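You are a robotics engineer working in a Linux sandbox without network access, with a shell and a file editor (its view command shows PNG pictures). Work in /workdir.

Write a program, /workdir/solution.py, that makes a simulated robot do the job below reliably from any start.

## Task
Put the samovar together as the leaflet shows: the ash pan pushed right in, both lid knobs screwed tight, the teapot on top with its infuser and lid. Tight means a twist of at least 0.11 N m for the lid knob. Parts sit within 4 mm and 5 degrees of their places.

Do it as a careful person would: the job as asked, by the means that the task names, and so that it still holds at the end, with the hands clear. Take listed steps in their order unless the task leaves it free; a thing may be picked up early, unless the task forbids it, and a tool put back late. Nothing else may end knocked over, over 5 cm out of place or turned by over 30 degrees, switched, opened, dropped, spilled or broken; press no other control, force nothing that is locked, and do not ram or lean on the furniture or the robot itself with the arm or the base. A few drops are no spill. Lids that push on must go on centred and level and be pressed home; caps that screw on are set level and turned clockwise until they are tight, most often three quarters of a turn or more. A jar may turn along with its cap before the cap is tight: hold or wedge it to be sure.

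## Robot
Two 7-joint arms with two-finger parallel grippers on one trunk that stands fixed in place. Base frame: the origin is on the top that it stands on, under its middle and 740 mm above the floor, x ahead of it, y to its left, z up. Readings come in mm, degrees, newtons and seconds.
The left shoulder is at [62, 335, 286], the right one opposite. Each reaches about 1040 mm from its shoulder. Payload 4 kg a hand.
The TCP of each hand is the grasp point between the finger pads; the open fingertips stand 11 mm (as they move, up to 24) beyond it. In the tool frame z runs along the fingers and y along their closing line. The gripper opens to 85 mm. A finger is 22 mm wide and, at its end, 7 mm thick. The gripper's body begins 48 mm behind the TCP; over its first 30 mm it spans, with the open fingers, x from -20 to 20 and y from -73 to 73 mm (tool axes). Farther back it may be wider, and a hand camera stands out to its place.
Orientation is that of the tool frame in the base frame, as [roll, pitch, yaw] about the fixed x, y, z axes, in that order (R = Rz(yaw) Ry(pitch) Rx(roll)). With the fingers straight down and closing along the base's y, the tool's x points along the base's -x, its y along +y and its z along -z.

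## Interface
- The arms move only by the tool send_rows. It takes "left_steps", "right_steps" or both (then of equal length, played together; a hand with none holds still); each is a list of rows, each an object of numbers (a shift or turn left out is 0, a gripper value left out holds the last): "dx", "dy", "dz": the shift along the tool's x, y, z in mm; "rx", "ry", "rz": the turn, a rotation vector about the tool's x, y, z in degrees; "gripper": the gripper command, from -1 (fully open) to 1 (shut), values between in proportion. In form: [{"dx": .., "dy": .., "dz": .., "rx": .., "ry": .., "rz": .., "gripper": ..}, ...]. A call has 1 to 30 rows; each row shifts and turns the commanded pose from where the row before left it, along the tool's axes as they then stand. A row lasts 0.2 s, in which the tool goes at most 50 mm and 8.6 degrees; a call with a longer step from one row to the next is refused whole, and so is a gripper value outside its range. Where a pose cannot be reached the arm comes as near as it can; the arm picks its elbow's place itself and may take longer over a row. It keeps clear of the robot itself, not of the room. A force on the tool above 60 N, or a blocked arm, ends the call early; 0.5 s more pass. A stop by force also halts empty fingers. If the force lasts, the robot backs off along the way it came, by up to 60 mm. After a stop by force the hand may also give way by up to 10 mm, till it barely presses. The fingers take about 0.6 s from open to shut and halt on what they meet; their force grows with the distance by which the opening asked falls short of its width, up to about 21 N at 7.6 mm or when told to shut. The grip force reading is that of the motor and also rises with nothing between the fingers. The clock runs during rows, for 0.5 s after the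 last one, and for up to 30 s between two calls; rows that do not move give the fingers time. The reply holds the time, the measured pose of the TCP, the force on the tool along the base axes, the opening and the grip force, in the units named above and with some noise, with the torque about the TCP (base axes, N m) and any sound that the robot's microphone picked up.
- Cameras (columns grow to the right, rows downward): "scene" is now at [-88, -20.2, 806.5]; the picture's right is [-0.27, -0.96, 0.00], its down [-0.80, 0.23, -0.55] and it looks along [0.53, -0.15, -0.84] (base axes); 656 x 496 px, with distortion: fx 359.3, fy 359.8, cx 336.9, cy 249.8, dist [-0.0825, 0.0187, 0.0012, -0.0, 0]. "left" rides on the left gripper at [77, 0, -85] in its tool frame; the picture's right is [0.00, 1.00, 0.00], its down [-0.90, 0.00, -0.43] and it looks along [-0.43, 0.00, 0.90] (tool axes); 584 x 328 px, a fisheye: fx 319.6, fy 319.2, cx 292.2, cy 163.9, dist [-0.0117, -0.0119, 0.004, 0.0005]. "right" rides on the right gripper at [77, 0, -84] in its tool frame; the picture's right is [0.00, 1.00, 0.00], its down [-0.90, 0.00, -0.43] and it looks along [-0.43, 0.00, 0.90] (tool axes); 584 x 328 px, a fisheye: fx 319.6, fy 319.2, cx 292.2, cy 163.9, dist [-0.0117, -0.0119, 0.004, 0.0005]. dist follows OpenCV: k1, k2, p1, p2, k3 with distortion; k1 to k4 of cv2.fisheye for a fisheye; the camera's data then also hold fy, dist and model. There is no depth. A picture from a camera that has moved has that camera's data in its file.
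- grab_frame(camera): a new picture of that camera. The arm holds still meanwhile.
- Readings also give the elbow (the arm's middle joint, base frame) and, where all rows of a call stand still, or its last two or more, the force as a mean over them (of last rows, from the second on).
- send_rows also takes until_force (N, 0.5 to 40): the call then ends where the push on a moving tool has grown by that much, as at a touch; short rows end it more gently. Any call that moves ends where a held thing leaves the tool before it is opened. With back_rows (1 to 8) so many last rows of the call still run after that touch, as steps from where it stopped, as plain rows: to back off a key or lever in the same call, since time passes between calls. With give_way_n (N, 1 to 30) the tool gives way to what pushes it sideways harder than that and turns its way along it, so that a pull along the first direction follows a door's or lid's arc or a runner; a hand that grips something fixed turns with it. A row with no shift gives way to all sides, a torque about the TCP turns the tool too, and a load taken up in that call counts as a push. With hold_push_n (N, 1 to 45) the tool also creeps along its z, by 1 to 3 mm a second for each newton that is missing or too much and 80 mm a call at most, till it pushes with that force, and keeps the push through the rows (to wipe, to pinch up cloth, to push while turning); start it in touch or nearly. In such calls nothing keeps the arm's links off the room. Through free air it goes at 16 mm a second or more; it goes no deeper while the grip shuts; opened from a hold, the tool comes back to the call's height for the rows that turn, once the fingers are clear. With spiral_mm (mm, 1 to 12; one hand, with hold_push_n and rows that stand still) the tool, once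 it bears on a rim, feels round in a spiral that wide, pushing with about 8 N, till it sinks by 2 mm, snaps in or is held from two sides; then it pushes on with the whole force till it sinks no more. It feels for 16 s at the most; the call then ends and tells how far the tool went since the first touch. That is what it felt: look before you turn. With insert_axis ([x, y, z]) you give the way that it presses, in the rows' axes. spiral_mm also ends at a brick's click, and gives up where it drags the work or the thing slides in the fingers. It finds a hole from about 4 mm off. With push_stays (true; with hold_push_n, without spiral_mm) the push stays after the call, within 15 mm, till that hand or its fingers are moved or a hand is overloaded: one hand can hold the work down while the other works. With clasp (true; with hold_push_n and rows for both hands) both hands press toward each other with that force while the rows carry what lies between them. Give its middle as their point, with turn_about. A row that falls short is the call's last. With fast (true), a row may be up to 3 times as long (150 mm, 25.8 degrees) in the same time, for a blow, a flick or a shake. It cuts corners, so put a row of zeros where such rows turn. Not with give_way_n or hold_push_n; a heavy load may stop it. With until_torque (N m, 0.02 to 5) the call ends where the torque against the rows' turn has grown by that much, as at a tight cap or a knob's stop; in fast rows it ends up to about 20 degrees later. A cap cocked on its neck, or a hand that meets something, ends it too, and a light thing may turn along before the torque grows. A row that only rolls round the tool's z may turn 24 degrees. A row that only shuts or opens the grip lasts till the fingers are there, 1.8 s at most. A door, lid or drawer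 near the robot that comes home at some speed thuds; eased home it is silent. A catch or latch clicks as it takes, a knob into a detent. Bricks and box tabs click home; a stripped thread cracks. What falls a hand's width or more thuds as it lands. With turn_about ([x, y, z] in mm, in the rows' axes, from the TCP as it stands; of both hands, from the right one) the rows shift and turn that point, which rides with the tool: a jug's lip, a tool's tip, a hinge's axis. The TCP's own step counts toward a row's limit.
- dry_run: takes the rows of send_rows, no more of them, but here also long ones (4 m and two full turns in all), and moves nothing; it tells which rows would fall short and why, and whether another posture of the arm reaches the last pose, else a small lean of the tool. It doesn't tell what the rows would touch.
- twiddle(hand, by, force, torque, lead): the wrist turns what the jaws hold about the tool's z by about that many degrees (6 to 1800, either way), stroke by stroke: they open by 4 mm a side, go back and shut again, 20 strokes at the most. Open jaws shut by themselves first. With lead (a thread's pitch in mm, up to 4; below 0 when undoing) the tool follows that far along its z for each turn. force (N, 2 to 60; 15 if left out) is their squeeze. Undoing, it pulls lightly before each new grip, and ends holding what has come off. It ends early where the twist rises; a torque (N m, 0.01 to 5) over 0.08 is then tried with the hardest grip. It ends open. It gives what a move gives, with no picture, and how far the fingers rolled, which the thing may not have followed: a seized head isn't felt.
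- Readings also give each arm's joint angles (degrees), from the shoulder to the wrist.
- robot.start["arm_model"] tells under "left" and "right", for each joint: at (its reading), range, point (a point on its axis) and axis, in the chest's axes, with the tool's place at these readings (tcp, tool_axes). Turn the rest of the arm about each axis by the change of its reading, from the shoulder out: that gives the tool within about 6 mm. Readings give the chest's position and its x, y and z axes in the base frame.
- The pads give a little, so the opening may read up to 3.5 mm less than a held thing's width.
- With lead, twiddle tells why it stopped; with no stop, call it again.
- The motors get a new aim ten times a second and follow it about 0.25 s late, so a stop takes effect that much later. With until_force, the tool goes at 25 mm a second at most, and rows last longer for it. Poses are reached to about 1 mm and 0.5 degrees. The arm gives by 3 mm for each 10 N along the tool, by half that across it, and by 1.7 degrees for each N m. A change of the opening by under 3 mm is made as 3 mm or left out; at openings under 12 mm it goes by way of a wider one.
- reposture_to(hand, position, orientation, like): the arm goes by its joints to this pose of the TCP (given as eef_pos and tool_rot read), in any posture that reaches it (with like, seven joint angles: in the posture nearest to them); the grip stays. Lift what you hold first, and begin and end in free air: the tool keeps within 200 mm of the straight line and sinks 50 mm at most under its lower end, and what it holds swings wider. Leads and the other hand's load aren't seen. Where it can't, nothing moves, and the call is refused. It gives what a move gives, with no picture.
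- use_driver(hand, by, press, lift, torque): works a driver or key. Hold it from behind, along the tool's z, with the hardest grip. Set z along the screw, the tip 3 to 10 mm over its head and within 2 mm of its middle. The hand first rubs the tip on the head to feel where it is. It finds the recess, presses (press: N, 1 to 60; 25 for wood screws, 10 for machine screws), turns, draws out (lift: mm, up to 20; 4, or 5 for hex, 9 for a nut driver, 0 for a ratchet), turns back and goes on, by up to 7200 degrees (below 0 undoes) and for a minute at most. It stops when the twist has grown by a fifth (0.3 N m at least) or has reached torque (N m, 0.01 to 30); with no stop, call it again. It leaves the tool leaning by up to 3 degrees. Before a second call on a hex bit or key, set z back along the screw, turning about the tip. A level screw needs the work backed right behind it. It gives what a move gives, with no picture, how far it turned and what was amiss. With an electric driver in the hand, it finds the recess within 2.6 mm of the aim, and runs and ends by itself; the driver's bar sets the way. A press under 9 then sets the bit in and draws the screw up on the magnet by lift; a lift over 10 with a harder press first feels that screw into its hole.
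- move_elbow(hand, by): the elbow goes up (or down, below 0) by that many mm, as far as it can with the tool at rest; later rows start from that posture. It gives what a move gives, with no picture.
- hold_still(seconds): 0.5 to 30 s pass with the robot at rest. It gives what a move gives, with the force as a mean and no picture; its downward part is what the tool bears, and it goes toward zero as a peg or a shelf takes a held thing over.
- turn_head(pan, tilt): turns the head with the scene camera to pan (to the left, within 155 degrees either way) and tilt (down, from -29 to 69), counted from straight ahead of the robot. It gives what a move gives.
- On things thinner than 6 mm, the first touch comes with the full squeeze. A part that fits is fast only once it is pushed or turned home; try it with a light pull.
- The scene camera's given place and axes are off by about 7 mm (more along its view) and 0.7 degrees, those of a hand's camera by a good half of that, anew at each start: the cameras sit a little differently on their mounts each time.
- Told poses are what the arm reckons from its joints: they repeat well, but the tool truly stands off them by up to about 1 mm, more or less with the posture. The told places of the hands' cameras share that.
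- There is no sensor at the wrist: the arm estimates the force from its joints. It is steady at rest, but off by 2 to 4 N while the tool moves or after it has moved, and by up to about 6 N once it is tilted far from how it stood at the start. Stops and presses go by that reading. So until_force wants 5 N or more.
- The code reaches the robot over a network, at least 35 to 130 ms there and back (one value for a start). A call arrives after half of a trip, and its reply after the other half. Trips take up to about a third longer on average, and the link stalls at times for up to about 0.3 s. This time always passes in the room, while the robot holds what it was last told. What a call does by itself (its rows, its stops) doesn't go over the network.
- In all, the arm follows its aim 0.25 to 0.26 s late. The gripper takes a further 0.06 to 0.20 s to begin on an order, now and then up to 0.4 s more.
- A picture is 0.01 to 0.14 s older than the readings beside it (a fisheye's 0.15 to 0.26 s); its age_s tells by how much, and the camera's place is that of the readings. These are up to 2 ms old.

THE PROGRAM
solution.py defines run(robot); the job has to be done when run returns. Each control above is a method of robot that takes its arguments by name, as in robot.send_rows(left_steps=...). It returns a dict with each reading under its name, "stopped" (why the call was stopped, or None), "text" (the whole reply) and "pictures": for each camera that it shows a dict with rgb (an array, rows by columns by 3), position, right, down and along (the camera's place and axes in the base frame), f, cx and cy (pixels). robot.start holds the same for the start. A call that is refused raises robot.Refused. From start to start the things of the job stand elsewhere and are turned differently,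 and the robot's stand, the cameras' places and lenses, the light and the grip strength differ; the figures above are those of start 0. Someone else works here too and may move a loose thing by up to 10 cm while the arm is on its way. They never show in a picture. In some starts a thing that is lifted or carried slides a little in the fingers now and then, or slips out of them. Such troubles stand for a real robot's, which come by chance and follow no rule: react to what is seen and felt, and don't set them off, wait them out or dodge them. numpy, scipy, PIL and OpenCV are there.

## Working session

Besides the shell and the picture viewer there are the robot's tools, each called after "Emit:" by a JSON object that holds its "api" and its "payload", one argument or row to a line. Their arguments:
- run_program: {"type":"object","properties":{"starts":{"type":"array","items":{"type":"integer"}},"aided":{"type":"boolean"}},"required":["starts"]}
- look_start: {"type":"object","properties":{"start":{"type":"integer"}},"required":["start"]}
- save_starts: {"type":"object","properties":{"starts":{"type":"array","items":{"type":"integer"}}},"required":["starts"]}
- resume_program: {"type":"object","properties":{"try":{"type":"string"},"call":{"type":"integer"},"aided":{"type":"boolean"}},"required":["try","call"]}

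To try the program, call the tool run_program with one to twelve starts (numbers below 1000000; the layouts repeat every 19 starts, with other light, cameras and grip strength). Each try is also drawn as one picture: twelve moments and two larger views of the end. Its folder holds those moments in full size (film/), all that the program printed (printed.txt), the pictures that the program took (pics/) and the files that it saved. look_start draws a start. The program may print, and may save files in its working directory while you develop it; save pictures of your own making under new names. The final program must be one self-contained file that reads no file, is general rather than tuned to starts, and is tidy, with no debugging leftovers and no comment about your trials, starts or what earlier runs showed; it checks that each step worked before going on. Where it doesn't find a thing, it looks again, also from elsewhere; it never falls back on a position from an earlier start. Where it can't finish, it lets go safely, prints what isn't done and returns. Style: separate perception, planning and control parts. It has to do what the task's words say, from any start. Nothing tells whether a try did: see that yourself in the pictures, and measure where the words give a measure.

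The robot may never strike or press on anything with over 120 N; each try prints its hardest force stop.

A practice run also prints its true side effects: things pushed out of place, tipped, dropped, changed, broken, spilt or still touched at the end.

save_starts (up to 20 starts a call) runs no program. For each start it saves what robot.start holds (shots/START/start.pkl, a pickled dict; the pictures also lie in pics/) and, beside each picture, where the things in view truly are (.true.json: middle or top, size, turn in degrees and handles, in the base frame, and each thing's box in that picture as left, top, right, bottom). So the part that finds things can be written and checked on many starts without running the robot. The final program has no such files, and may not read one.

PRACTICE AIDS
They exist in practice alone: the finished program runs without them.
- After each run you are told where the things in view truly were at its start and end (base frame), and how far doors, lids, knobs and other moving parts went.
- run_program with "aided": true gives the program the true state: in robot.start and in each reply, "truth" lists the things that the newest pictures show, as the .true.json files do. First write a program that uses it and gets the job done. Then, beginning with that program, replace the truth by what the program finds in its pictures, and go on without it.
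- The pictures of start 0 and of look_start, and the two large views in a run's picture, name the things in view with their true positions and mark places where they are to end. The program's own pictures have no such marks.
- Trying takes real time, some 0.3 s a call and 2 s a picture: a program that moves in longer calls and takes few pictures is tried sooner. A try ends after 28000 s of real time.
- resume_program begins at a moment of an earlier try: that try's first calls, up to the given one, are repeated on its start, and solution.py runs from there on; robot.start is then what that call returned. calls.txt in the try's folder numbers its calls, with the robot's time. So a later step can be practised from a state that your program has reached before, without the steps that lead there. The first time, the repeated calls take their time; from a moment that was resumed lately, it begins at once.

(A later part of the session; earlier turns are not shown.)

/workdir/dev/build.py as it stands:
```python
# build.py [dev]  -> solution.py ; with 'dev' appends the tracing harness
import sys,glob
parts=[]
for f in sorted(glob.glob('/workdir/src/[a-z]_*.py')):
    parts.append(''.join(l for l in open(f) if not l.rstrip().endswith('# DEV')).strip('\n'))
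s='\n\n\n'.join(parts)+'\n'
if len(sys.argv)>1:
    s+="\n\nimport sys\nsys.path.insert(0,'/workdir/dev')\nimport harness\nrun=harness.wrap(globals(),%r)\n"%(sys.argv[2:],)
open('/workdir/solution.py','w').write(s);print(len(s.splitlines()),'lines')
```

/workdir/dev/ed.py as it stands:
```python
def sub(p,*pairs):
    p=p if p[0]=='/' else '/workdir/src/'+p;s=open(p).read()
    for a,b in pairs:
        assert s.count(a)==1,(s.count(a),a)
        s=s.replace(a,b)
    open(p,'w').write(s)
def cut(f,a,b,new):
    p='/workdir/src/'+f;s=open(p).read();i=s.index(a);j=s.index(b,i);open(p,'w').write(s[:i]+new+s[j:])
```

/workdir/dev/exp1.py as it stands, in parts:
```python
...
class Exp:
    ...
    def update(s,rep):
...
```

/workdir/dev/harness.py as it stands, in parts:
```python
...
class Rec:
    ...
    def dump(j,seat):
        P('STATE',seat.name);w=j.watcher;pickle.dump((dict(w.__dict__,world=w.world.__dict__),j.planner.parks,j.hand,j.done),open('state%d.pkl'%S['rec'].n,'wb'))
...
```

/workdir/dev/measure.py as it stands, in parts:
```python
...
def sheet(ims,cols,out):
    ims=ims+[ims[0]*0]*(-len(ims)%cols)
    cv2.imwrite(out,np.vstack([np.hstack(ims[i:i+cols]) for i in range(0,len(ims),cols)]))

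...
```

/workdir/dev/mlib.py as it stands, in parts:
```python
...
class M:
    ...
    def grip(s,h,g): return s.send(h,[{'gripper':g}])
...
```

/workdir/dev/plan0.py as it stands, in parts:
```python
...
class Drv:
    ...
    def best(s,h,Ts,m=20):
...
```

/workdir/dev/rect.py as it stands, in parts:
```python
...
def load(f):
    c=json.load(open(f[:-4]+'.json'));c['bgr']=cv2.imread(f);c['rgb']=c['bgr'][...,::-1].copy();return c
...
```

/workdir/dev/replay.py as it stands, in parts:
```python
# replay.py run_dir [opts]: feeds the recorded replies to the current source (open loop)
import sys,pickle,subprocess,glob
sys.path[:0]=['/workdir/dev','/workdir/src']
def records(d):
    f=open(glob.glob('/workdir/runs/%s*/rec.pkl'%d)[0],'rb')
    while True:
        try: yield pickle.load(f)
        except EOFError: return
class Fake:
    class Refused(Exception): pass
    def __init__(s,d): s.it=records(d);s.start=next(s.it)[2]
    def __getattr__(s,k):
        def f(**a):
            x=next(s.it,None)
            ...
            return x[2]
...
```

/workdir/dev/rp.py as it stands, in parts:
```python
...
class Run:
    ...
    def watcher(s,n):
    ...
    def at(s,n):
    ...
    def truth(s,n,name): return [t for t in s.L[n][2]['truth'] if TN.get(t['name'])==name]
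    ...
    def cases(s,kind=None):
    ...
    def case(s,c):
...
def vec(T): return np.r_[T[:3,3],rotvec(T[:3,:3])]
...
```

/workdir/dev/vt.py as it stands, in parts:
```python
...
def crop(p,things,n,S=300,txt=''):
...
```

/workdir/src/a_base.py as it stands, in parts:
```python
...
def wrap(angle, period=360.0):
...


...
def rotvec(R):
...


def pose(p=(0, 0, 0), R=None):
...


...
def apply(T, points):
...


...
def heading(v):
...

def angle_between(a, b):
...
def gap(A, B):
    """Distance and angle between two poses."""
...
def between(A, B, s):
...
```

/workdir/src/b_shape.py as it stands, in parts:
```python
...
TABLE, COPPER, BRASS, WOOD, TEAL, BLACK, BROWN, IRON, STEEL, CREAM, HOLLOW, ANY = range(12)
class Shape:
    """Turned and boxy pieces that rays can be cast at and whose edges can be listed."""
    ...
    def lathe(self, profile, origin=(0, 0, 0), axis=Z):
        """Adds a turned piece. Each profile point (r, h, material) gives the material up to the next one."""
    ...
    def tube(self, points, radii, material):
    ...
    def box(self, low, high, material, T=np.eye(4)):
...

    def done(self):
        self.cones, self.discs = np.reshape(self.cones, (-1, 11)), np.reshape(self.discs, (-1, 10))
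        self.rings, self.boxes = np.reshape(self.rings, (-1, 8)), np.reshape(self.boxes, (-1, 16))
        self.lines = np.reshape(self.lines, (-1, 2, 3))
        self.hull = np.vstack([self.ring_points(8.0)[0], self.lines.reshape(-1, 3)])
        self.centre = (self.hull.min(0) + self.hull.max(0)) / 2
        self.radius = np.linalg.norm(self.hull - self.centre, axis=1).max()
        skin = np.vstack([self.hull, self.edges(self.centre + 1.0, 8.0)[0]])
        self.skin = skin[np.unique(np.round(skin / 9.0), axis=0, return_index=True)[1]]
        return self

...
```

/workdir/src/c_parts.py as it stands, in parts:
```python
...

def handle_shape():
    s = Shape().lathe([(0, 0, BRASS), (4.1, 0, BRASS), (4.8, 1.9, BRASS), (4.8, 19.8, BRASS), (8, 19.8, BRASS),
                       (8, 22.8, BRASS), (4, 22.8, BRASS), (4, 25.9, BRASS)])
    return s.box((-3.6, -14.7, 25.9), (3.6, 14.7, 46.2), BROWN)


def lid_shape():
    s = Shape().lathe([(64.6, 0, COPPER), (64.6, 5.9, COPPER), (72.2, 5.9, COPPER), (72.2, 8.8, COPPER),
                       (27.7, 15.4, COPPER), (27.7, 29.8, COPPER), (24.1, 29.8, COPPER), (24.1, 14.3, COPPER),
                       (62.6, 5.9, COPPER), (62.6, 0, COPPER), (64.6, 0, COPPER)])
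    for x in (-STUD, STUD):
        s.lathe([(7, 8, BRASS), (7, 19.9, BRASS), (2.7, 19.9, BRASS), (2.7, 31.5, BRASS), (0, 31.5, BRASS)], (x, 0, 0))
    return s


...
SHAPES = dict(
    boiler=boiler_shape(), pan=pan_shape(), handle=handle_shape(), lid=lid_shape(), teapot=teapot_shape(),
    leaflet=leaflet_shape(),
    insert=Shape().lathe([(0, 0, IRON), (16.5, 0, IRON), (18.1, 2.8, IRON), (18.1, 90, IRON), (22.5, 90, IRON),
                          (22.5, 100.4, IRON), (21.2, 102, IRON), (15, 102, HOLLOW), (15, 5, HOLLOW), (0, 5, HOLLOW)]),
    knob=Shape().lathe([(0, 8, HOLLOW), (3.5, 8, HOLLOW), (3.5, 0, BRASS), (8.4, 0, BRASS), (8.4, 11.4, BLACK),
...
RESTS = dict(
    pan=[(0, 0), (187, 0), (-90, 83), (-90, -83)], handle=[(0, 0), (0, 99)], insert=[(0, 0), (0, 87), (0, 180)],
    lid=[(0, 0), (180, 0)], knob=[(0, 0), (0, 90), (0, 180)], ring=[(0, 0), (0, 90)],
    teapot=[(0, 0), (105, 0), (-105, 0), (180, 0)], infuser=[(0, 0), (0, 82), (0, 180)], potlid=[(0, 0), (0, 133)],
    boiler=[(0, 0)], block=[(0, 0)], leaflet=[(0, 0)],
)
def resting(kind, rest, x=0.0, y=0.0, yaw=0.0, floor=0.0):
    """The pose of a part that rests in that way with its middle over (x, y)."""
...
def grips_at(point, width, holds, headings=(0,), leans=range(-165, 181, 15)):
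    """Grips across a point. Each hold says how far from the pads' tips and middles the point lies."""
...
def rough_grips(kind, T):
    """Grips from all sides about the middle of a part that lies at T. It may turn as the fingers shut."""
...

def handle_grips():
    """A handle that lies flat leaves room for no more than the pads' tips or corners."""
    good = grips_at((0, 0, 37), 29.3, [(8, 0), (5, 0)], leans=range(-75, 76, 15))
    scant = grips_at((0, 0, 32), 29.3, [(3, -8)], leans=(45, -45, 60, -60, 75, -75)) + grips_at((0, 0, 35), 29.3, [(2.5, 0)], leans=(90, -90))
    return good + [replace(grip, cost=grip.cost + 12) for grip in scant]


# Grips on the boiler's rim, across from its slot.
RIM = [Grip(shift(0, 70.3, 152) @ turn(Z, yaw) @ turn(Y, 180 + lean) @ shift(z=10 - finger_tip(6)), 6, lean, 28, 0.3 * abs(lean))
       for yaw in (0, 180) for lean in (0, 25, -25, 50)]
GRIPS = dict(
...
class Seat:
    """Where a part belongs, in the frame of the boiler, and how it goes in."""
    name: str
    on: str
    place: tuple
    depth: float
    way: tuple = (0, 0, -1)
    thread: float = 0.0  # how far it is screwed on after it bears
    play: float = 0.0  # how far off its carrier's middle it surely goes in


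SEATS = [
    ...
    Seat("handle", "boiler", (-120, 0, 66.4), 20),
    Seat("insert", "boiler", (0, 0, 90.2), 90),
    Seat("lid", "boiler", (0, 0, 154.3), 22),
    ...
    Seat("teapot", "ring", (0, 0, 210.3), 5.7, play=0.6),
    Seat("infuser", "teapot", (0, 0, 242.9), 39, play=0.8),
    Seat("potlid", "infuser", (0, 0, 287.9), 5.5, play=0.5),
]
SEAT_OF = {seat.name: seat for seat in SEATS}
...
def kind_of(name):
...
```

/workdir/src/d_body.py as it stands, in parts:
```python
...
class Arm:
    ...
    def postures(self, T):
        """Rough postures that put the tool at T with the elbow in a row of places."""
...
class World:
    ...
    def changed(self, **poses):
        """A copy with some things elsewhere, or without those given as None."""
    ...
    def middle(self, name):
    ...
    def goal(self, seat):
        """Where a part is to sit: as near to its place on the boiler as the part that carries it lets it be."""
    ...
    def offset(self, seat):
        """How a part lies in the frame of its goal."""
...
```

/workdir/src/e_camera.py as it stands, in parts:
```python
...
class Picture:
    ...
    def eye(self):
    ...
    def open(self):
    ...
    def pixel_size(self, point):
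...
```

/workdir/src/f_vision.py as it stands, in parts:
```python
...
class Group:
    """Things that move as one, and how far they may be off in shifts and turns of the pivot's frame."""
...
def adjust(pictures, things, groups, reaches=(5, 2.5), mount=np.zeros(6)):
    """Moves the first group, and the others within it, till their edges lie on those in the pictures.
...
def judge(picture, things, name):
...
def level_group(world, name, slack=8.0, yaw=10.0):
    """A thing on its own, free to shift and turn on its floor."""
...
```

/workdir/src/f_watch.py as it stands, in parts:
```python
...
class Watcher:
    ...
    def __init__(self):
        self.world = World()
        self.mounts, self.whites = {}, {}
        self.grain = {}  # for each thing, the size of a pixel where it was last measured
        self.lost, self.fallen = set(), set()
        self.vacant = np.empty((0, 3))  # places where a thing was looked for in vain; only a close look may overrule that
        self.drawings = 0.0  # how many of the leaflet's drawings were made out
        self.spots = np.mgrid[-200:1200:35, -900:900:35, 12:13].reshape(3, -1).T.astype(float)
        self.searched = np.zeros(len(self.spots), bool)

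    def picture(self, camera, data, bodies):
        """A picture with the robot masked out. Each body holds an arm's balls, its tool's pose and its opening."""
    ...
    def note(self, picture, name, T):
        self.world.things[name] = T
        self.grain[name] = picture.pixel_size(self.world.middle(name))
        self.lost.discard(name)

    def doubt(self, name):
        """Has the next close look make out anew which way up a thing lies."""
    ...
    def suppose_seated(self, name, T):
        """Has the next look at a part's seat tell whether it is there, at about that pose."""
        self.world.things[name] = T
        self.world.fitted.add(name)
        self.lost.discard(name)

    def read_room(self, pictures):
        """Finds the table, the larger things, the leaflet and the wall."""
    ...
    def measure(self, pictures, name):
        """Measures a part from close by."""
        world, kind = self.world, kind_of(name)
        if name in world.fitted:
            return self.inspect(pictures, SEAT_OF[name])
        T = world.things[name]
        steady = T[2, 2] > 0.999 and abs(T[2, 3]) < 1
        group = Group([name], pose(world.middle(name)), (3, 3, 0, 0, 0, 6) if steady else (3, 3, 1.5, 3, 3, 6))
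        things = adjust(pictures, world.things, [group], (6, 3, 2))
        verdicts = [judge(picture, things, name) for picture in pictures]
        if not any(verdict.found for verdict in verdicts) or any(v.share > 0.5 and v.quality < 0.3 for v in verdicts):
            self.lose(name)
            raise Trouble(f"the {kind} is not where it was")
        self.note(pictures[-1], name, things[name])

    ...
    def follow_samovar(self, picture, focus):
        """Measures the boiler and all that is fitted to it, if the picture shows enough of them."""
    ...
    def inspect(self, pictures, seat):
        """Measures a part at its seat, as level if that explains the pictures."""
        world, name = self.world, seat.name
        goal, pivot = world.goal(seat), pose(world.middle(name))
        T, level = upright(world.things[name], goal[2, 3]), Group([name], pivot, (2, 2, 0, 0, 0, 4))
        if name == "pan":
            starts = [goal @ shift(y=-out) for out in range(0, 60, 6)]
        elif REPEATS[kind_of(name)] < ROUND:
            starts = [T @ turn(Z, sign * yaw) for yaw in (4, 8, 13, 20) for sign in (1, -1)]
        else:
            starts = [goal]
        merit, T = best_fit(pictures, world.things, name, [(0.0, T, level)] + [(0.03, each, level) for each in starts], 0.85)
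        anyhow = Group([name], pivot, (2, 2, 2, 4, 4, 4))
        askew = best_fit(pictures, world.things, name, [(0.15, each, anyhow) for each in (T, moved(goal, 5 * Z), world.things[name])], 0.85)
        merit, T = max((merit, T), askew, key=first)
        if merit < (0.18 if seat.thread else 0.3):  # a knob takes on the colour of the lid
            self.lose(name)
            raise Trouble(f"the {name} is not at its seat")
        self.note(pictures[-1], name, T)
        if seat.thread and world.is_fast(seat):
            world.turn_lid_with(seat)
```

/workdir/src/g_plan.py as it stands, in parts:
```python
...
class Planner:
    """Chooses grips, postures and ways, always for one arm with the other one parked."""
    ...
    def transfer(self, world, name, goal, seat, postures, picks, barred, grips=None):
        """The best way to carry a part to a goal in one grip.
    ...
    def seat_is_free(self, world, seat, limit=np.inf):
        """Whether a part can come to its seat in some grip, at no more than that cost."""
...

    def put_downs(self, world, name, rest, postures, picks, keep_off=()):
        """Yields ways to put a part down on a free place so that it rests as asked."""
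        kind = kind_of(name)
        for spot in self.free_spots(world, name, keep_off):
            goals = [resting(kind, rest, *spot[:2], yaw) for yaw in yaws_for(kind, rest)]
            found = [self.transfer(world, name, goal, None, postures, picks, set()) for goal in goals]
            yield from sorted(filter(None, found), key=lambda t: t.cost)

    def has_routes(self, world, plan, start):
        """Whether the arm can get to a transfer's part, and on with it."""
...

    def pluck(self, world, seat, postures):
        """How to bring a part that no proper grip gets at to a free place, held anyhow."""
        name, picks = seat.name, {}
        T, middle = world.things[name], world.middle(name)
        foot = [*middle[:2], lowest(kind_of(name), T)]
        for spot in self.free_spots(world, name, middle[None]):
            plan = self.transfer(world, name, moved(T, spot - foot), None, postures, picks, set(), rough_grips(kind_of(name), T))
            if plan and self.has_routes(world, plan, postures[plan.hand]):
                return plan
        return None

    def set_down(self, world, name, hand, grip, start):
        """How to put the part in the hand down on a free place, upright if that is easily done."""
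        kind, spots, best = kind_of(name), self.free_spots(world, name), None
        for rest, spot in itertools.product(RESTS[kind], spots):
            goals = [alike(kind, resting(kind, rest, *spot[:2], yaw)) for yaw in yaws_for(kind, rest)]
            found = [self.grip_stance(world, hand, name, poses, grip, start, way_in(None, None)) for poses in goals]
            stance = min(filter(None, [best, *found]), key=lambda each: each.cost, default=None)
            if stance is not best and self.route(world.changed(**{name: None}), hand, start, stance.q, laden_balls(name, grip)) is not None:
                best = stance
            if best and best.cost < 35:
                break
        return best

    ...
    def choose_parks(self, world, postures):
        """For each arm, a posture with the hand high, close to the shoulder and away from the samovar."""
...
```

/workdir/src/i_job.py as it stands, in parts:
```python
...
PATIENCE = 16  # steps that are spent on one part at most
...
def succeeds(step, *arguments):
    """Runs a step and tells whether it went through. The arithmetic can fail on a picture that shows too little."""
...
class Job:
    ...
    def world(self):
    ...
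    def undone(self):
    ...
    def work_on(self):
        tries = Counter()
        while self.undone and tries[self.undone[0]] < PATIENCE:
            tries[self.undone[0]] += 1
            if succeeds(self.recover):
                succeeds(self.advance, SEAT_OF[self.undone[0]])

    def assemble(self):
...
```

```bash
cd /workdir && cat > /tmp/e.py <<'EOF'
from ed import *
sub('f_watch.py',
("        if merit < (0.18 if seat.thread else 0.3):  # a knob takes on the colour of the lid\n","        if merit < (seat.proof if name in self.supposed else 0.2):\n"),
("        self.lost, self.fallen = set(), set()\n","        self.lost, self.fallen, self.supposed = set(), set(), set()\n"),
("""        self.world.fitted.add(name)
        self.lost.discard(name)
""","""        self.world.fitted.add(name)
        self.supposed.add(name)
        self.lost.discard(name)
"""),
("""        self.grain[name] = picture.pixel_size(self.world.middle(name))
        self.lost.discard(name)
""","""        self.grain[name] = picture.pixel_size(self.world.middle(name))
        self.lost.discard(name)
        self.supposed.discard(name)
"""))
sub('c_parts.py',
("""    play: float = 0.0  # how far off its carrier's middle it surely goes in
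""","""    play: float = 0.0  # how far off its carrier's middle it surely goes in
    proof: float = 0.28  # how well its model must suit a picture to tell it from the empty seat
"""),
('(0, 0, 90.2), 90)','(0, 0, 90.2), 90, proof=0.42)'),
('39, play=0.8)','39, play=0.8, proof=0.47)'),
('5.5, play=0.5)','5.5, play=0.5, proof=0.54)'),
("handle=[(0, 0), (0, 99)]","handle=[(0, 0), (0, 99), (0, 180)]"),
("[(8, 0), (5, 0)], leans=range(-75, 76, 15))","[(8, 0), (5, 0)])"))
sub('i_job.py',
("""        tries = Counter()
        while self.undone and tries[self.undone[0]] < PATIENCE:
            tries[self.undone[0]] += 1
            if succeeds(self.recover):
                succeeds(self.advance, SEAT_OF[self.undone[0]])
""","""        \"\"\"Works on the first part that isn't done. It passes over one that is at its seat and can't be bettered.\"\"\"
        tries = Counter()
        while names := [name for name in self.undone if tries[name] < PATIENCE or name not in self.world.fitted - self.watcher.supposed]:
            if tries[names[0]] == PATIENCE:
                break
            tries[names[0]] += 1
            if succeeds(self.recover):
                succeeds(self.advance, SEAT_OF[names[0]])
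"""))
EOF
dev/py /tmp/e.py; cat dev/rests.py; cat > /tmp/t7.py <<'EOF'
from rp import *
import sys
for run in sys.argv[1:]:
    R=Run(run)
    for c in R.cases('measure'):
        name=c[2][0]
        if name not in c[3]['world']['fitted'] or name not in('handle','pan','teapot','lid','knob 1','knob 2'): continue
        out=[]
        for mode in (0,1,2):
            w,ps,a=R.case(c);w.supposed=set();seat=SEAT_OF[name]
            if mode==1:
                w.world.fitted.discard(name);keep=dict(w.world.things)
                try: w.follow_samovar(ps[0],w.world.goal(seat)[:3,3])
                except Trouble: out.append('ALARM')
                ps[0].T=keep['boiler']@inverse(w.world.things['boiler'])@ps[0].T;w.world.things.update(keep);w.world.fitted.add(name)
            try: w.measure(ps[mode==2:],name)
            except Trouble: out.append('LOST');continue
            o=vec(w.world.offset(seat));out.append('%5.1f %5.1f %5.1f |'%(o[0],o[1],o[5]))
        t,b=R.truth(c[1][-1],kind_of(name)),R.truth(c[1][-1],'boiler')
        print(run[-3:],c[1],'%-7s'%name,'2side' if gap(ps[0].T,ps[1].T)[1]>20 else '     ',*out,t and b and round(wrap(t[0]['yaw']-b[0]['yaw'],180)),flush=True)
EOF
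(dev/py /tmp/t7.py 026_start164 026_start167 025_start147 024_start114 > /tmp/o1 2>&1 &  dev/py /tmp/t7.py 026_start170 025_start146 025_start148 > /tmp/o2 2>&1; wait; cat /tmp/o1 /tmp/o2)
```

```text
from c_parts import *
from scipy.spatial import ConvexHull
from collections import Counter
COM=dict(pan=[(0,8,11),(0,0,12),(0,18,10),(0,-4,13)],handle=[(0,0,18),(0,0,28)],insert=[(0,0,50)],lid=[(0,0,12)],knob=[(0,0,13),(0,0,18)],ring=[(0,0,16)],teapot=[(1,0,32),(0,0,27)],infuser=[(0,0,25)],potlid=[(0,0,9),(0,0,12)])
r=np.random.default_rng(0)
for k,cs in COM.items():
    for c in cs:
        P=np.vstack([SHAPES[k].ring_points(1.5)[0],SHAPES[k].lines.reshape(-1,3)]) if len(SHAPES[k].rings) else SHAPES[k].hull
        P=P[ConvexHull(P).vertices]-c
        U=unit(r.normal(size=(400,3)))
        for step in np.geomspace(.03,.0005,900):
            p=P[(U@P.T).argmin(1)];g=-(p-U*np.sum(p*U,1)[:,None]);U=unit(U-step*unit(g))
        if REPEATS[k]==ROUND: key=[(0,round(angle_between(u,Z))) for u in U]
        else: key=[(round(np.degrees(np.arctan2(u[1],u[2]))),round(-np.degrees(np.arcsin(u[0])))) for u in U]
        print(k,c,Counter(key).most_common(8))
164 [115, 117] pan             0.0  -3.8  -0.6 |   0.0  -3.8  -0.7 |  -0.0  -3.5  -0.2 | 0
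164 [124, 125] pan            -0.6  -1.3   0.5 |  -0.4  -1.4   0.6 |  -0.4  -1.4   0.6 | 0
164 [132, 135] pan            -0.6  -0.7  -0.1 |  -0.6  -0.9  -0.0 |  -0.6  -0.7  -0.1 | 0
164 [151, 153] pan            -0.3  -0.4   0.0 |  -0.1   1.4  -0.2 |  -0.1  -0.8  -0.1 | 0
164 [183, 185] handle          0.8   0.1  -0.4 |   0.5  -0.2  -0.3 |   5.2  -2.8  -2.8 | 0
164 [271, 273] lid     2side   0.2   0.4   0.1 |   0.5   0.5   0.1 |   0.2   0.4   0.6 | 1
164 [347, 349] knob 1         -0.7   0.0   0.0 |  -0.6   0.0   0.0 |  -0.9   0.0   0.0 | -14
164 [406, 408] knob 2          0.2  -0.0   0.0 |   0.2  -0.0  -0.0 |   0.4  -0.0  -0.0 | 0
167 [149, 151] pan            -0.1  -0.3  -0.1 |  -0.1  -0.7  -0.1 |  -0.0  -0.6   0.1 | 0
167 [185, 187] handle          0.2   0.5  -0.7 |  -1.3   0.4  -0.6 |   0.3   0.3  -0.1 | 0
167 [239, 241] lid            -0.6   0.0   0.1 |  -0.5   0.4   0.0 |  -0.5   0.3   0.2 | 1
167 [295, 297] knob 1         -1.1   0.0   0.0 |  -0.5   0.0   0.0 |  -0.5  -0.0   0.0 | 39
167 [360, 362] knob 2         -0.9   0.0  -0.0 |  -0.5   0.0  -0.0 |  -0.5   0.0   0.0 | 37
167 [413, 415] teapot          0.3   0.4   0.3 |  -0.1   0.3   0.5 |   0.1   0.3   0.3 | 0
167 [529, 531] handle  2side  -1.6  -1.8  -4.1 |  -0.8  -0.8  -4.4 |   3.4   0.5  -0.1 | 0
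167 [536, 539] handle          0.9   0.6  -0.7 |   0.5   0.5  -0.2 |   0.8   0.9  -1.0 | 0
167 [545, 547] handle  2side  -0.1  -0.3  -3.5 |  -0.4  -0.3  -3.8 |   3.2   0.5  -0.2 | 0
147 [96, 98] pan             1.0  -1.4  -0.5 |   0.2  -1.1  -0.4 |   0.4  -0.9  -0.7 | -1
147 [170, 172] handle         -2.4  -0.1   0.6 |  -2.4  -0.0   1.2 |  -2.3  -0.1  -0.5 | 0
114 [87, 89] pan             0.7  -1.6   0.7 |   0.4  -1.5   0.4 |   0.4  -1.4   0.4 | 0
114 [122, 124] handle         -0.6   0.3  -3.4 |  -0.8  -0.0  -2.9 |  -0.7   0.1  -1.3 | -3
114 [210, 212] lid            -0.9   0.2   0.9 |  -0.3   0.5   0.6 |  -0.7   0.4   0.8 | 0
114 [291, 293] knob 1          1.3   0.0  -0.0 |   0.3   0.0  -0.0 |   0.0   0.0   0.0 | -51
114 [389, 391] knob 2         -0.8   0.0   0.0 |  -0.6   0.0  -0.0 |  -0.6   0.0   0.0 | -52
114 [441, 443] teapot          0.7   0.2   0.0 |   0.8   0.1   0.1 |   0.7   0.2  -0.0 | -1
170 [125, 127] pan             0.1  -1.0  -0.1 |  -0.4  -1.3  -0.3 |  -0.2  -1.2  -0.6 | 0
170 [149, 151] handle  2side   0.1   0.1   2.4 |  -0.0  -0.1   2.6 |   0.0   0.5   2.4 | 3
170 [258, 260] lid             0.2  -0.4   0.1 |  -0.1   0.0  -0.2 |   0.1   0.1   0.4 | 0
170 [333, 335] knob 1          0.2  -0.0  -0.0 |   0.1  -0.0   0.0 |  -0.1   0.0   0.0 | -31
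170 [364, 366] knob 2          0.9  -0.0  -0.0 |   0.4  -0.0  -0.0 |   0.2  -0.0  -0.0 | -31
170 [431, 433] teapot          0.6  -0.6   0.2 |   0.3  -0.2   0.2 |   0.3  -0.5   0.2 | 0
170 [503, 505] handle  2side   0.0  -0.3   2.1 |  -0.1  -0.1   2.3 |  -0.1   0.1   2.8 | 3
146 [133, 135] pan             0.4  -1.1   0.7 |   0.1  -1.0   0.1 |   0.1  -1.1  -0.2 | 0
146 [168, 170] handle          0.1  -0.0  -5.0 |  -0.2   0.0  -5.6 |  -0.1   0.1  -4.8 | 1
146 [172, 174] handle  2side   0.1  -0.4   1.0 |   0.3  -0.4   1.6 |   0.3  -0.2   2.3 | 1
148 [139, 141] pan             0.0  -2.1   0.3 |   0.1  -1.9   0.3 |  -0.0  -1.9   0.4 | 1
148 [269, 271] handle         -0.0   0.5   0.0 |  -0.2   0.4   0.1 |  -0.1   0.5   0.2 | 0
148 [338, 340] lid             0.0   0.1   0.1 |   0.2   0.0  -0.1 |   0.1   0.0   0.1 | 0
148 [401, 403] knob 1         -0.5  -0.0   0.0 |   0.1  -0.0   0.0 |  -0.7  -0.0  -0.0 | -56
148 [442, 444] lid     2side   1.8   0.4   1.1 |   1.8   0.5   1.4 |   1.9   0.5   1.0 | 1
148 [566, 568] knob 2          0.2   0.0  -0.0 |   0.1   0.0  -0.0 |   0.2   0.0  -0.0 | -56
148 [571, 574] knob 1         -0.1  -0.0   0.0 |  -0.2  -0.0  -0.0 |  -0.3  -0.0  -0.0 | -56
148 [586, 589] knob 2          0.4  -0.0   0.0 |   0.5  -0.0  -0.0 |   0.3  -0.0   0.0 | -57
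148 [651, 653] teapot         -0.4   0.5  -0.5 |  -0.5   0.4  -0.3 |  -0.4   0.5  -0.5 | -1
```

```bash
cd /workdir && cat > /tmp/t8.py <<'EOF'
from rp import *
ims=[]
for run,ns in (('026_start167',(531,)),('026_start164',(185,)),('025_start146',(170,)),('024_start114',(105,124)),('025_start147',(172,))):
    R=Run(run)
    for c in R.cases('measure'):
        if c[1][-1] in ns:
            w,ps,a=R.case(c);w.supposed=set();w.measure(ps,'handle')
            for p,n in zip(ps,c[1]): ims.append(crop(p,w.world.things,'handle',300,str(n)))
sheet(ims,4)
EOF
dev/py /tmp/t8.py
```

```text
(no output)
```

View /tmp/m.png

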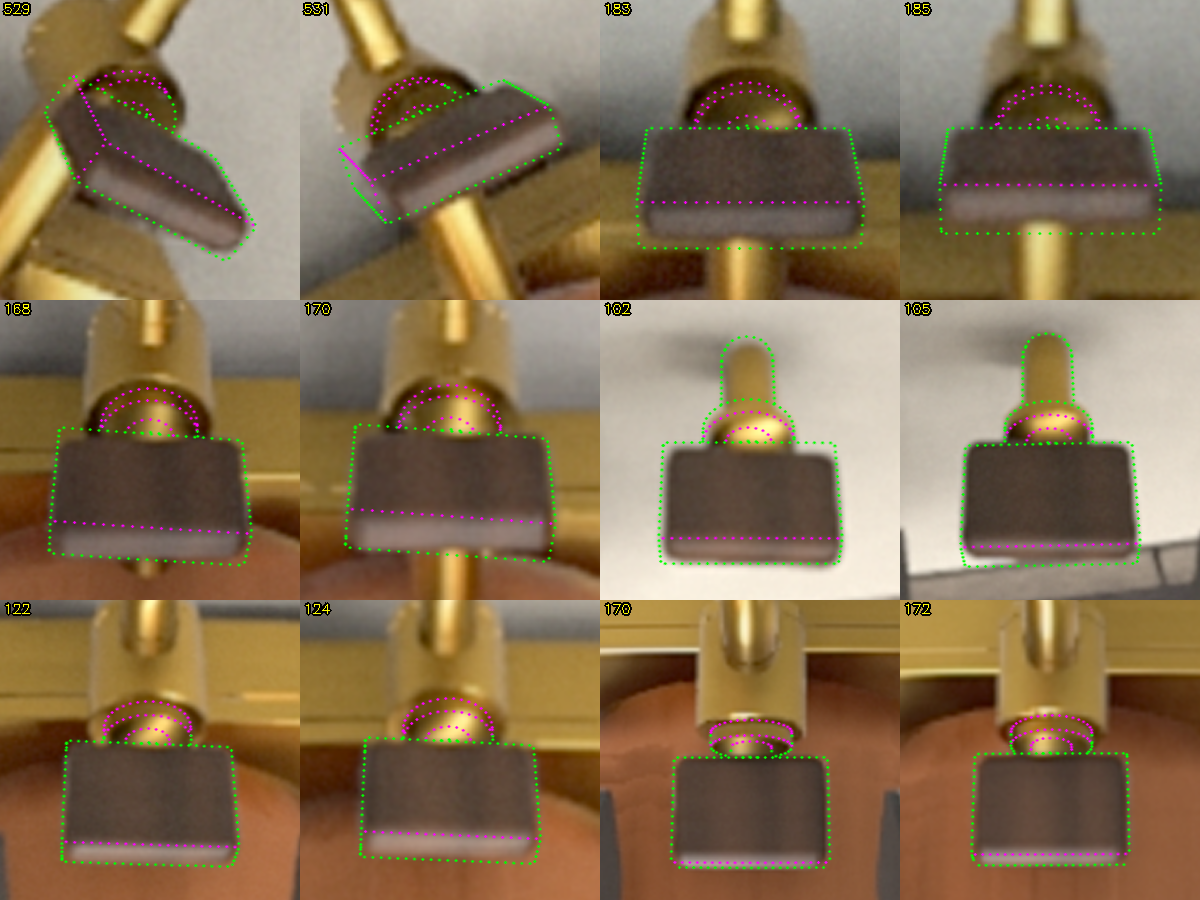

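```bash
cd /workdir && cat > /tmp/e.py <<'EOF'
from ed import *
sub('b_shape.py',
("""    def done(self):""","""    def rounded_box(self, low, high, radius, material):
        low, high = np.add(low, radius), np.subtract(high, radius)
        for axis in radius * np.eye(3):
            self.box(low - axis, high + axis, material)
        for ends in Shape().box(low, high, material).lines:
            self.tube(ends, [radius] * 2, material)
        return self

    def done(self):"""))
EOF
dev/py /tmp/e.py; cat > /tmp/t9.py <<'EOF'
from rp import *
import os
C=[]
for d in sorted(os.listdir('/workdir/runs')):
    if d[:3] not in('024','025','026'): continue
    R=Run(d);k=0
    for c in R.cases('measure'):
        if c[2][0]=='handle' and k<3:
            t=R.truth(c[1][-1],'handle')
            if not t or t[0]['tilt']>3: continue
            w,ps,a=R.case(c);w.supposed=set();k+=1
            T=resting('handle',(0,0),*t[0]['centre'][:2],t[0]['yaw'],66.4*('handle' in w.world.fitted))
            th={n:x for n,x in w.world.things.items() if n=='boiler'};th['handle']=T
            C.append((d,c[1],ps,th))
pickle.dump(C,open('/tmp/hc.pkl','wb'));print(len(C))
EOF
dev/py /tmp/t9.py; cat > /tmp/t10.py <<'EOF'
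from rp import *
C=pickle.load(open('/tmp/hc.pkl','rb'))
def shape(x):
    a,b,z0,z1,r,rc,c0,c1,rp=x
    s = Shape().lathe([(0, 0, BRASS), (rp-.7, 0, BRASS), (rp, 1.9, BRASS), (rp, c0, BRASS), (rc, c0, BRASS),(rc, c1, BRASS), (4, c1, BRASS), (4, z0+1, BRASS)])
    return s.rounded_box((-a,-b,z0),(a,b,z1),r,BROWN).done()
def ev(x,CC):
    if x is not None: SHAPES['handle']=shape(x)
    E=[];Yw=[]
    for d,ns,ps,th in CC:
        T=th['handle'];g=Group(['handle'],pose(apply(T,SHAPES['handle'].centre)),(2,2,0,0,0,4))
        t=adjust(ps,th,[g],(5,2));E.append(np.mean([judge(p,t,'handle').edges for p in ps]));Yw.append(rotvec(T[:3,:3].T@t['handle'][:3,:3])[2])
    return np.mean(E),np.std(Yw),np.abs(Yw).max()
CC=C[::2]
print(ev(None,CC))
x=np.array([3.6,14.7,25.9,46.2,2.5,8,19.8,22.8,4.8]);best=ev(x,CC);print(best)
for step in (0.5,0.25):
    for i in range(len(x)):
        for s in (1,-1):
            n=0
            while True:
                y=x.copy();y[i]+=s*step
                if y[4]>y[0]-.05: break
                e=ev(y,CC)
                if e[0]>best[0]: x,best=y,e;n+=1
                else: break
            if n: break
    print(x,best,flush=True)
print(ev(x,C[1::2]))
EOF
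time dev/py /tmp/t10.py
```

```text
45
(np.float64(0.6705983570032695), np.float64(1.645705715715322), np.float64(5.876573167027903))
(np.float64(0.6850354670686809), np.float64(1.263687962126202), np.float64(3.134267100304987))
[ 4.1 14.7 25.4 46.7  2.5  8.  20.8 22.8  4.8] (np.float64(0.775308371526679), np.float64(1.4375484077239782), np.float64(6.3403304089962305))
[ 4.1  14.7  25.65 46.95  2.5   8.   20.8  22.8   4.55] (np.float64(0.7773345268889781), np.float64(1.5387765215907439), np.float64(6.811892651582731))
(np.float64(0.8000559302110672), np.float64(0.5897940459052021), np.float64(1.8202429223648706))
real	0m57.044s
user	0m47.984s
sys	0m9.209s
```

```bash
cd /workdir && cat > /tmp/e.py <<'EOF'
from ed import *
cut('c_parts.py',"def handle_shape","def lid_shape",'''def handle_shape():
    s = Shape().lathe([(0, 0, BRASS), (4, 0, BRASS), (4.7, 1.9, BRASS), (4.7, 20.4, BRASS), (8, 20.4, BRASS),
                       (8, 22.8, BRASS), (4, 22.8, BRASS), (4, 26.6, BRASS)])
    return s.rounded_box((-4.1, -14.7, 25.6), (4.1, 14.7, 46.9), 2.5, BROWN)


''')
EOF
dev/py /tmp/e.py; cat > /tmp/t11.py <<'EOF'
from rp import *
import os,sys
ims=[];E=[]
for d in sorted(os.listdir('/workdir/runs')):
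    if d[:3] not in('024','025','026') or d[-3:]=='168': continue
    R=Run(d)
    for c in R.cases('measure'):
        if c[2][0]=='handle':
            t=R.truth(c[1][-1],'handle')
            w,ps,a=R.case(c);w.supposed=set()
            try: w.measure(ps,'handle')
            except Trouble: print(d,c[1],'LOST',t and t[0]['tilt']);continue
            T=w.world.things['handle'];e=wrap(heading(T[:3,0])-t[0]['yaw'],180);v=[judge(p,w.world.things,'handle') for p in ps]
            if t[0]['tilt']<3: E.append(e)
            if abs(e)>1.5 or t[0]['tilt']>3: print(d,c[1],'%.1f'%e,t[0]['tilt'],(w.world.middle('handle')-t[0]['centre']).round(1),[round(x.quality,2) for x in v]);ims+=[crop(p,w.world.things,'handle',200,str(n)) for p,n in zip(ps,c[1])]
print(len(E),np.std(E));sheet(ims,6)
EOF
dev/py /tmp/t11.py; dev/py dev/rests.py | grep handle
```

```text
024_start114 [102, 105] 7.0 0 [-0.2  1.  -0.5] [np.float64(0.62), np.float64(0.68)]
025_start146 [168, 170] -2.6 0 [-0.5 -0.7 -0.1] [np.float64(0.57), np.float64(0.64)]
025_start147 [125, 128] 1.9 99 [-0.4 -1.9  0.1] [np.float64(0.79), np.float64(0.79)]
025_start147 [140, 142] -1.9 99 [-0.2 -1.2  1.3] [np.float64(0.8), np.float64(0.81)]
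025_start147 [149, 152] 5.7 99 [-0.1 -0.5  0.8] [np.float64(0.8), np.float64(0.83)]
025_start147 [170, 172] 1.5 0 [-2.2 -3.4 -0.2] [np.float64(0.64), np.float64(0.71)]
025_start148 [175, 178] 0.7 99 [0.1 0.4 0.6] [np.float64(0.68), np.float64(0.67)]
025_start148 [191, 193] 1.3 99 [1.5 0.2 0.8] [np.float64(0.7), np.float64(0.69)]
025_start148 [198, 201] 0.1 99 [0.5 0.7 1.4] [np.float64(0.78), np.float64(0.8)]
025_start148 [213, 215] -10.0 99 [-1.3  0.7  3.7] [np.float64(0.7), np.float64(0.69)]
025_start148 [223, 226] -1.3 99 [-0.  -1.5  0.9] [np.float64(0.82), np.float64(0.83)]
025_start150 [137, 140] 1.4 99 [-1.7 -1.7  1. ] [np.float64(0.86), np.float64(0.83)]
026_start165 [257, 259] LOST []
026_start165 [326, 328] LOST []
026_start165 [389, 391] LOST []
47 1.1813294726420702
handle (0, 0, 18) [((66, 64), 51), ((67, -63), 50), ((-68, -62), 48), ((-69, 61), 35), ((18, -79), 31), ((-62, 68), 30), ((12, 80), 29), ((54, -73), 16)]
handle (0, 0, 28) [((180, -80), 102), ((-180, -80), 93), ((-180, 80), 90), ((180, 80), 90), ((-69, 0), 13), ((69, 0), 6), ((-180, 0), 2), ((180, 0), 2)]
```

View /tmp/m.png

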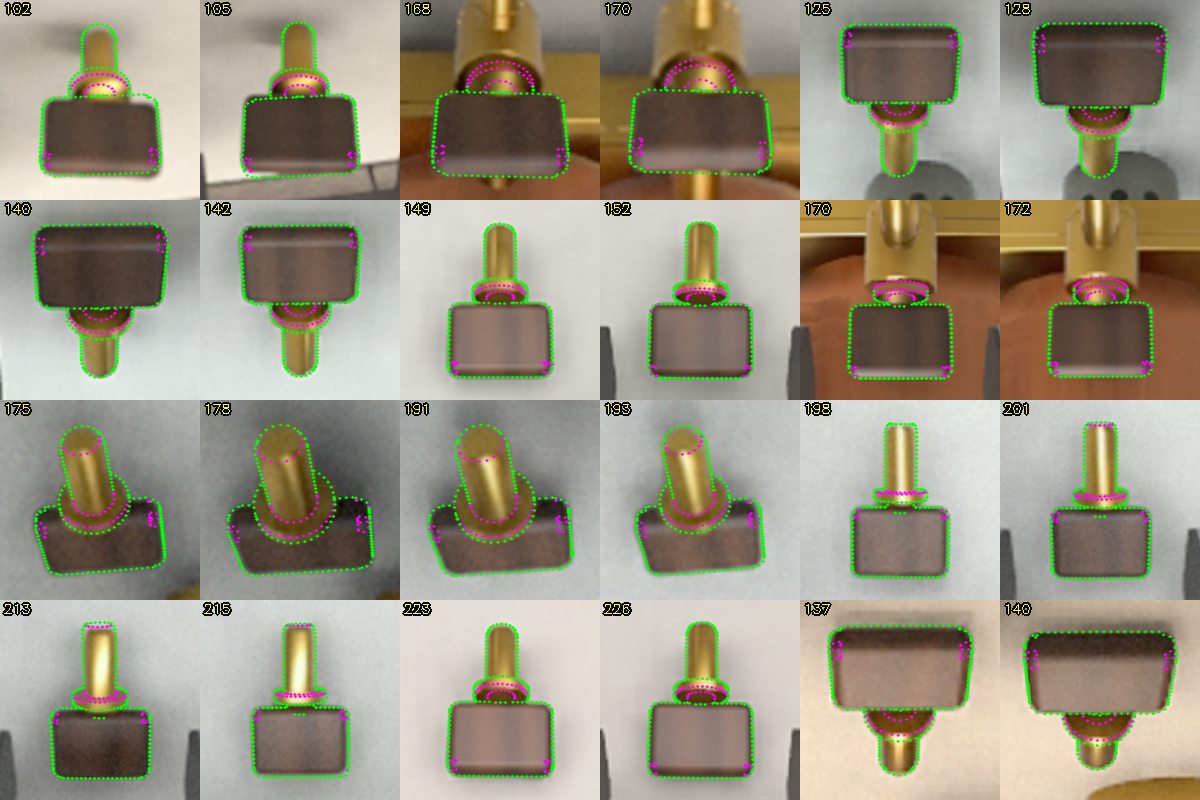

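```bash
cd /workdir && cat > /tmp/t12.py <<'EOF'
from rp import *
import os,sys,collections
E=collections.defaultdict(list)
for d in sorted(os.listdir('/workdir/runs')):
    if d[:3] not in sys.argv[1:] or d[-3:]=='168': continue
    R=Run(d)
    for c in R.cases('measure'):
        name=c[2][0];k=kind_of(name)
        if k in('handle','pan','lid','teapot'):
            t=R.truth(c[1][-1],k)
            if not t or t[0]['tilt']>2: continue
            w,ps,a=R.case(c);w.supposed=set()
            try: w.measure(ps,name)
            except Trouble: continue
            T=w.world.things[name];g=level_group(w.world,name,2,4)
            P=[adjust([p],w.world.things,[g],(3,2))[name] for p in ps]
            E[k,name in w.world.fitted].append([[np.linalg.norm((apply(T,SHAPES[k].centre)-t[0]['centre'])[:2]),wrap(heading(T[:3,0])-t[0]['yaw'],180)] for T in (T,P[0],P[1],between(*P,.5))])
for k,v in sorted(E.items()):
    v=np.array(v);print(k,len(v),'pos',np.sqrt((v[...,0]**2).mean(0)),v[...,0].max(0),'yaw',np.sqrt((v[...,1]**2).mean(0)),np.abs(v[...,1]).max(0))
EOF
(dev/py /tmp/t12.py 024 026 > /tmp/o1 2>&1 &  dev/py /tmp/t12.py 025 > /tmp/o2 2>&1; wait; cat /tmp/o1; echo; cat /tmp/o2)
```

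```text
('handle', False) 14 pos [0.93 0.98 1.02 0.93] [1.77 2.01 2.   1.82] yaw [1.9  0.65 0.35 0.47] [7.02 1.92 0.66 1.29]
('handle', True) 16 pos [0.95 1.05 1.15 1.04] [2.13 2.21 2.48 2.24] yaw [0.49 0.7  1.41 0.89] [1.12 2.36 4.82 2.6 ]
('lid', False) 22 pos [1.37 1.41 1.43 1.39] [2.26 2.42 2.68 2.35] yaw [0.49 0.69 0.61 0.6 ] [1.24 1.54 1.69 1.26]
('lid', True) 10 pos [0.93 1.02 0.85 0.9 ] [2.12 2.34 1.65 1.99] yaw [0.5  0.59 0.46 0.5 ] [1.1  1.52 0.87 1.03]
('pan', False) 38 pos [1.35 1.32 1.63 1.41] [2.78 2.61 3.82 2.82] yaw [0.3  0.29 0.29 0.28] [0.65 0.66 0.64 0.64]
('pan', True) 19 pos [1.42 1.62 1.25 1.41] [2.46 3.08 2.57 2.51] yaw [0.42 0.49 0.44 0.44] [1.13 1.28 1.29 1.29]
('teapot', False) 7 pos [1.43 1.68 1.3  1.46] [2.44 2.6  2.42 2.44] yaw [0.49 0.46 0.51 0.49] [0.77 0.68 0.78 0.73]
('teapot', True) 6 pos [1.22 1.23 1.23 1.2 ] [2.08 2.   2.28 2.12] yaw [0.25 0.51 0.23 0.35] [0.35 1.12 0.37 0.69]

('handle', False) 9 pos [1.04 1.17 0.98 1.05] [2.26 2.54 2.08 2.31] yaw [0.46 0.74 0.33 0.44] [1.15 1.99 0.56 1.14]
('handle', True) 8 pos [1.59 2.05 1.55 1.78] [4.05 5.22 3.78 4.5 ] yaw [1.11 1.55 0.82 1.16] [2.58 2.98 1.8  2.34]
('lid', False) 28 pos [0.52 0.55 0.56 0.52] [0.79 1.   0.93 0.84] yaw [0.36 0.4  0.36 0.36] [1.23 1.05 1.29 1.15]
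('lid', True) 5 pos [0.44 0.49 0.43 0.44] [0.69 0.74 0.65 0.7 ] yaw [0.34 0.36 0.31 0.32] [0.59 0.62 0.54 0.58]
('pan', False) 27 pos [0.93 1.13 0.96 0.97] [1.79 2.4  2.12 1.77] yaw [0.28 0.27 0.26 0.26] [0.6  0.52 0.63 0.57]
('pan', True) 7 pos [1.51 1.51 1.68 1.56] [2.   1.91 2.38 2.1 ] yaw [0.45 0.42 0.37 0.37] [0.74 0.74 0.87 0.75]
('teapot', False) 4 pos [1.17 1.15 1.29 1.18] [1.47 1.32 1.8  1.46] yaw [0.5  0.45 0.56 0.5 ] [0.82 0.75 0.93 0.84]
('teapot', True) 2 pos [1.38 1.41 1.34 1.37] [1.65 1.64 1.67 1.65] yaw [0.09 0.13 0.06 0.08] [0.13 0.16 0.07 0.12]
```

```bash
cd /workdir && cat > /tmp/e.py <<'EOF'
from ed import *
sub('f_watch.py',
("""        things = adjust(pictures, world.things, [group], (6, 3, 2))
""","""        things = adjust(pictures, world.things, [group], (6, 3, 2))
        if steady and kind == "handle":  # it is so short that the least disagreement between pictures would turn it
            things = adjust(pictures[-1:], things, [group], (3, 2))
"""))
sub('g_plan.py',
("def put_downs(self, world, name, rest, postures, picks, keep_off=()):","def put_downs(self, world, name, rest, postures, picks, keep_off=(), grips=None):"),
("found = [self.transfer(world, name, goal, None, postures, picks, set()) for goal in goals]","found = [self.transfer(world, name, goal, None, postures, picks, set(), grips) for goal in goals]"))
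cut('g_plan.py',"    def pluck(","    def set_down(",'''    def pluck(self, world, seat, postures):
        """How to bring a part that no proper grip gets at to a free place, held anyhow."""
        name, kind, picks = seat.name, kind_of(seat.name), {}
        T, grips = world.things[name], rough_grips(kind, world.things[name])
        if name not in world.fitted or self.seat_is_free(world, seat):
            for rest in sorted(RESTS[kind], key=lambda rest: abs(resting(kind, rest)[2, 2] - T[2, 2])):
                for plan in itertools.islice(self.put_downs(world, name, rest, postures, picks, T[None, :3, 3], grips), 5):
                    if self.has_routes(world, plan, postures[plan.hand]):
                        return plan
        return None

''')
EOF
dev/py /tmp/e.py; grep -n "lowest" src/*.py; cat > /tmp/t13.py <<'EOF'
from rp import *
for run,n,name in (('026_start168',126,'handle'),('026_start168',148,'handle'),('026_start166',165,'insert'),('026_start158',267,'lid')):
    R=Run(run);w=R.watcher(n);rig=R.at(n);pl=Planner(rig.arms);pl.choose_parks(w.world,rig.postures());world=w.world
    if run[-3:]=='166': world.things['insert']=resting('insert',(0,0),129,362)
    print(run,'tilt',angle_between(world.things[name][:3,2],Z))
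    for f in (pl.pluck,pl.next_transfer):
        wd=world.changed()
        for i in range(4):
            t0=time.time();p=(f if i==0 else pl.next_transfer)(wd,SEAT_OF[name],pl.parks)
            if not p: print('  ',f.__name__,None,round(time.time()-t0));break
            T=p.place.T@inverse(p.grip.T);wd=wd.changed(**{name:T})
            print('  ',f.__name__,p.hand,p.seated,p.grip.lean,round(p.cost),'tilt',round(angle_between(T[:3,2],Z)),round(time.time()-t0))
            if p.seated: break
EOF
dev/py /tmp/t13.py
```

```text
src/c_parts.py:119:def lowest(kind, T):
src/f_vision.py:290:        return moved(T, ray * (floor - lowest(kind, T)) / ray[2])
026_start168 tilt 178.76114409238494
   pluck right False 40 49 tilt 180 1
   pluck None 8
   next_transfer None 0
026_start168 tilt 179.21596592524617
   pluck left False 0 14 tilt 180 0
   pluck None 8
   next_transfer None 7
026_start166 tilt 0.00011459665254114654
   pluck None 7
   next_transfer right True -30 63 tilt 0 2
026_start158 tilt 177.81954993552372
   pluck None 0
   next_transfer None 0
```

```bash
cd /workdir && cat > /tmp/e.py <<'EOF'
from ed import *
sub('g_plan.py',("for rest in sorted(RESTS[kind], key=lambda rest: abs(resting(kind, rest)[2, 2] - T[2, 2])):","for rest in RESTS[kind]:"))
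sub('c_parts.py',("""    scant = grips_at((0, 0, 32), 29.3, [(3, -8)], leans=(45, -45, 60, -60, 75, -75)) + grips_at((0, 0, 35), 29.3, [(2.5, 0)], leans=(90, -90))
""","""    scant = grips_at((0, 0, 32), 29.3, [(3, -8)], leans=[lean for lean in range(-135, 136, 15) if abs(lean) > 30])
    scant += grips_at((0, 0, 35), 29.3, [(2.5, 0)], leans=(90, -90))
"""),
("""def lowest(kind, T):
    return apply(T, SHAPES[kind].hull)[:, 2].min()


""",""))
sub('f_vision.py',("(floor - lowest(kind, T))","(floor - apply(T, SHAPES[kind].hull)[:, 2].min())"))
EOF
dev/py /tmp/e.py; dev/py /tmp/t13.py
```

```text
026_start168 tilt 178.76114409238494
   pluck right False 40 49 tilt 180 2
   pluck None 8
   next_transfer None 0
026_start168 tilt 179.21596592524617
   pluck left False 0 14 tilt 180 12
   pluck None 9
   next_transfer None 8
026_start166 tilt 0.00011459665254114654
   pluck None 7
   next_transfer right True -30 63 tilt 0 2
026_start158 tilt 177.81954993552372
   pluck None 0
   next_transfer None 0
```

```bash
cd /workdir && cat > /tmp/e.py <<'EOF'
from ed import *
cut('c_parts.py',"def handle_grips","# Grips on the boiler's rim",'''def handle_grips():
    """A handle that lies flat leaves room for no more than the pads' tips or corners; upside down, it offers its pin."""
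    good = grips_at((0, 0, 37), 29.3, [(8, 0), (5, 0)], leans=range(-75, 76, 15))
    scant = grips_at((0, 0, 32), 29.3, [(3, -8)], leans=(45, -45, 60, -60, 75, -75))
    scant += grips_at((0, 0, 35), 29.3, [(2.5, 0)], leans=(90, -90))
    scant += grips_at((0, 0, 5), 9.4, [(3, -5)], leans=(120, -120, 135, -135, 150, -150))
    return good + [replace(grip, cost=grip.cost + 12) for grip in scant]


''')
EOF
dev/py /tmp/e.py; dev/py /tmp/t13.py
```

```text
026_start168 tilt 178.76114409238494
   pluck right False 40 49 tilt 180 2
   pluck left False 150 127 tilt 99 24
   pluck right True 60 91 tilt 0 2
   next_transfer None 0
026_start168 tilt 179.21596592524617
   pluck left False 0 14 tilt 180 12
   pluck left False 150 130 tilt 99 20
   pluck left False -45 80 tilt 0 2
   pluck left True 0 18 tilt 0 0
   next_transfer left False 150 131 tilt 99 5
   next_transfer right True 60 86 tilt 0 0
026_start166 tilt 0.00011459665254114654
   pluck None 7
   next_transfer right True -30 63 tilt 0 2
026_start158 tilt 177.81954993552372
   pluck None 0
   next_transfer None 0
```

```bash
cd /workdir && python3 dev/build.py dev
```

```text
2745 lines
```

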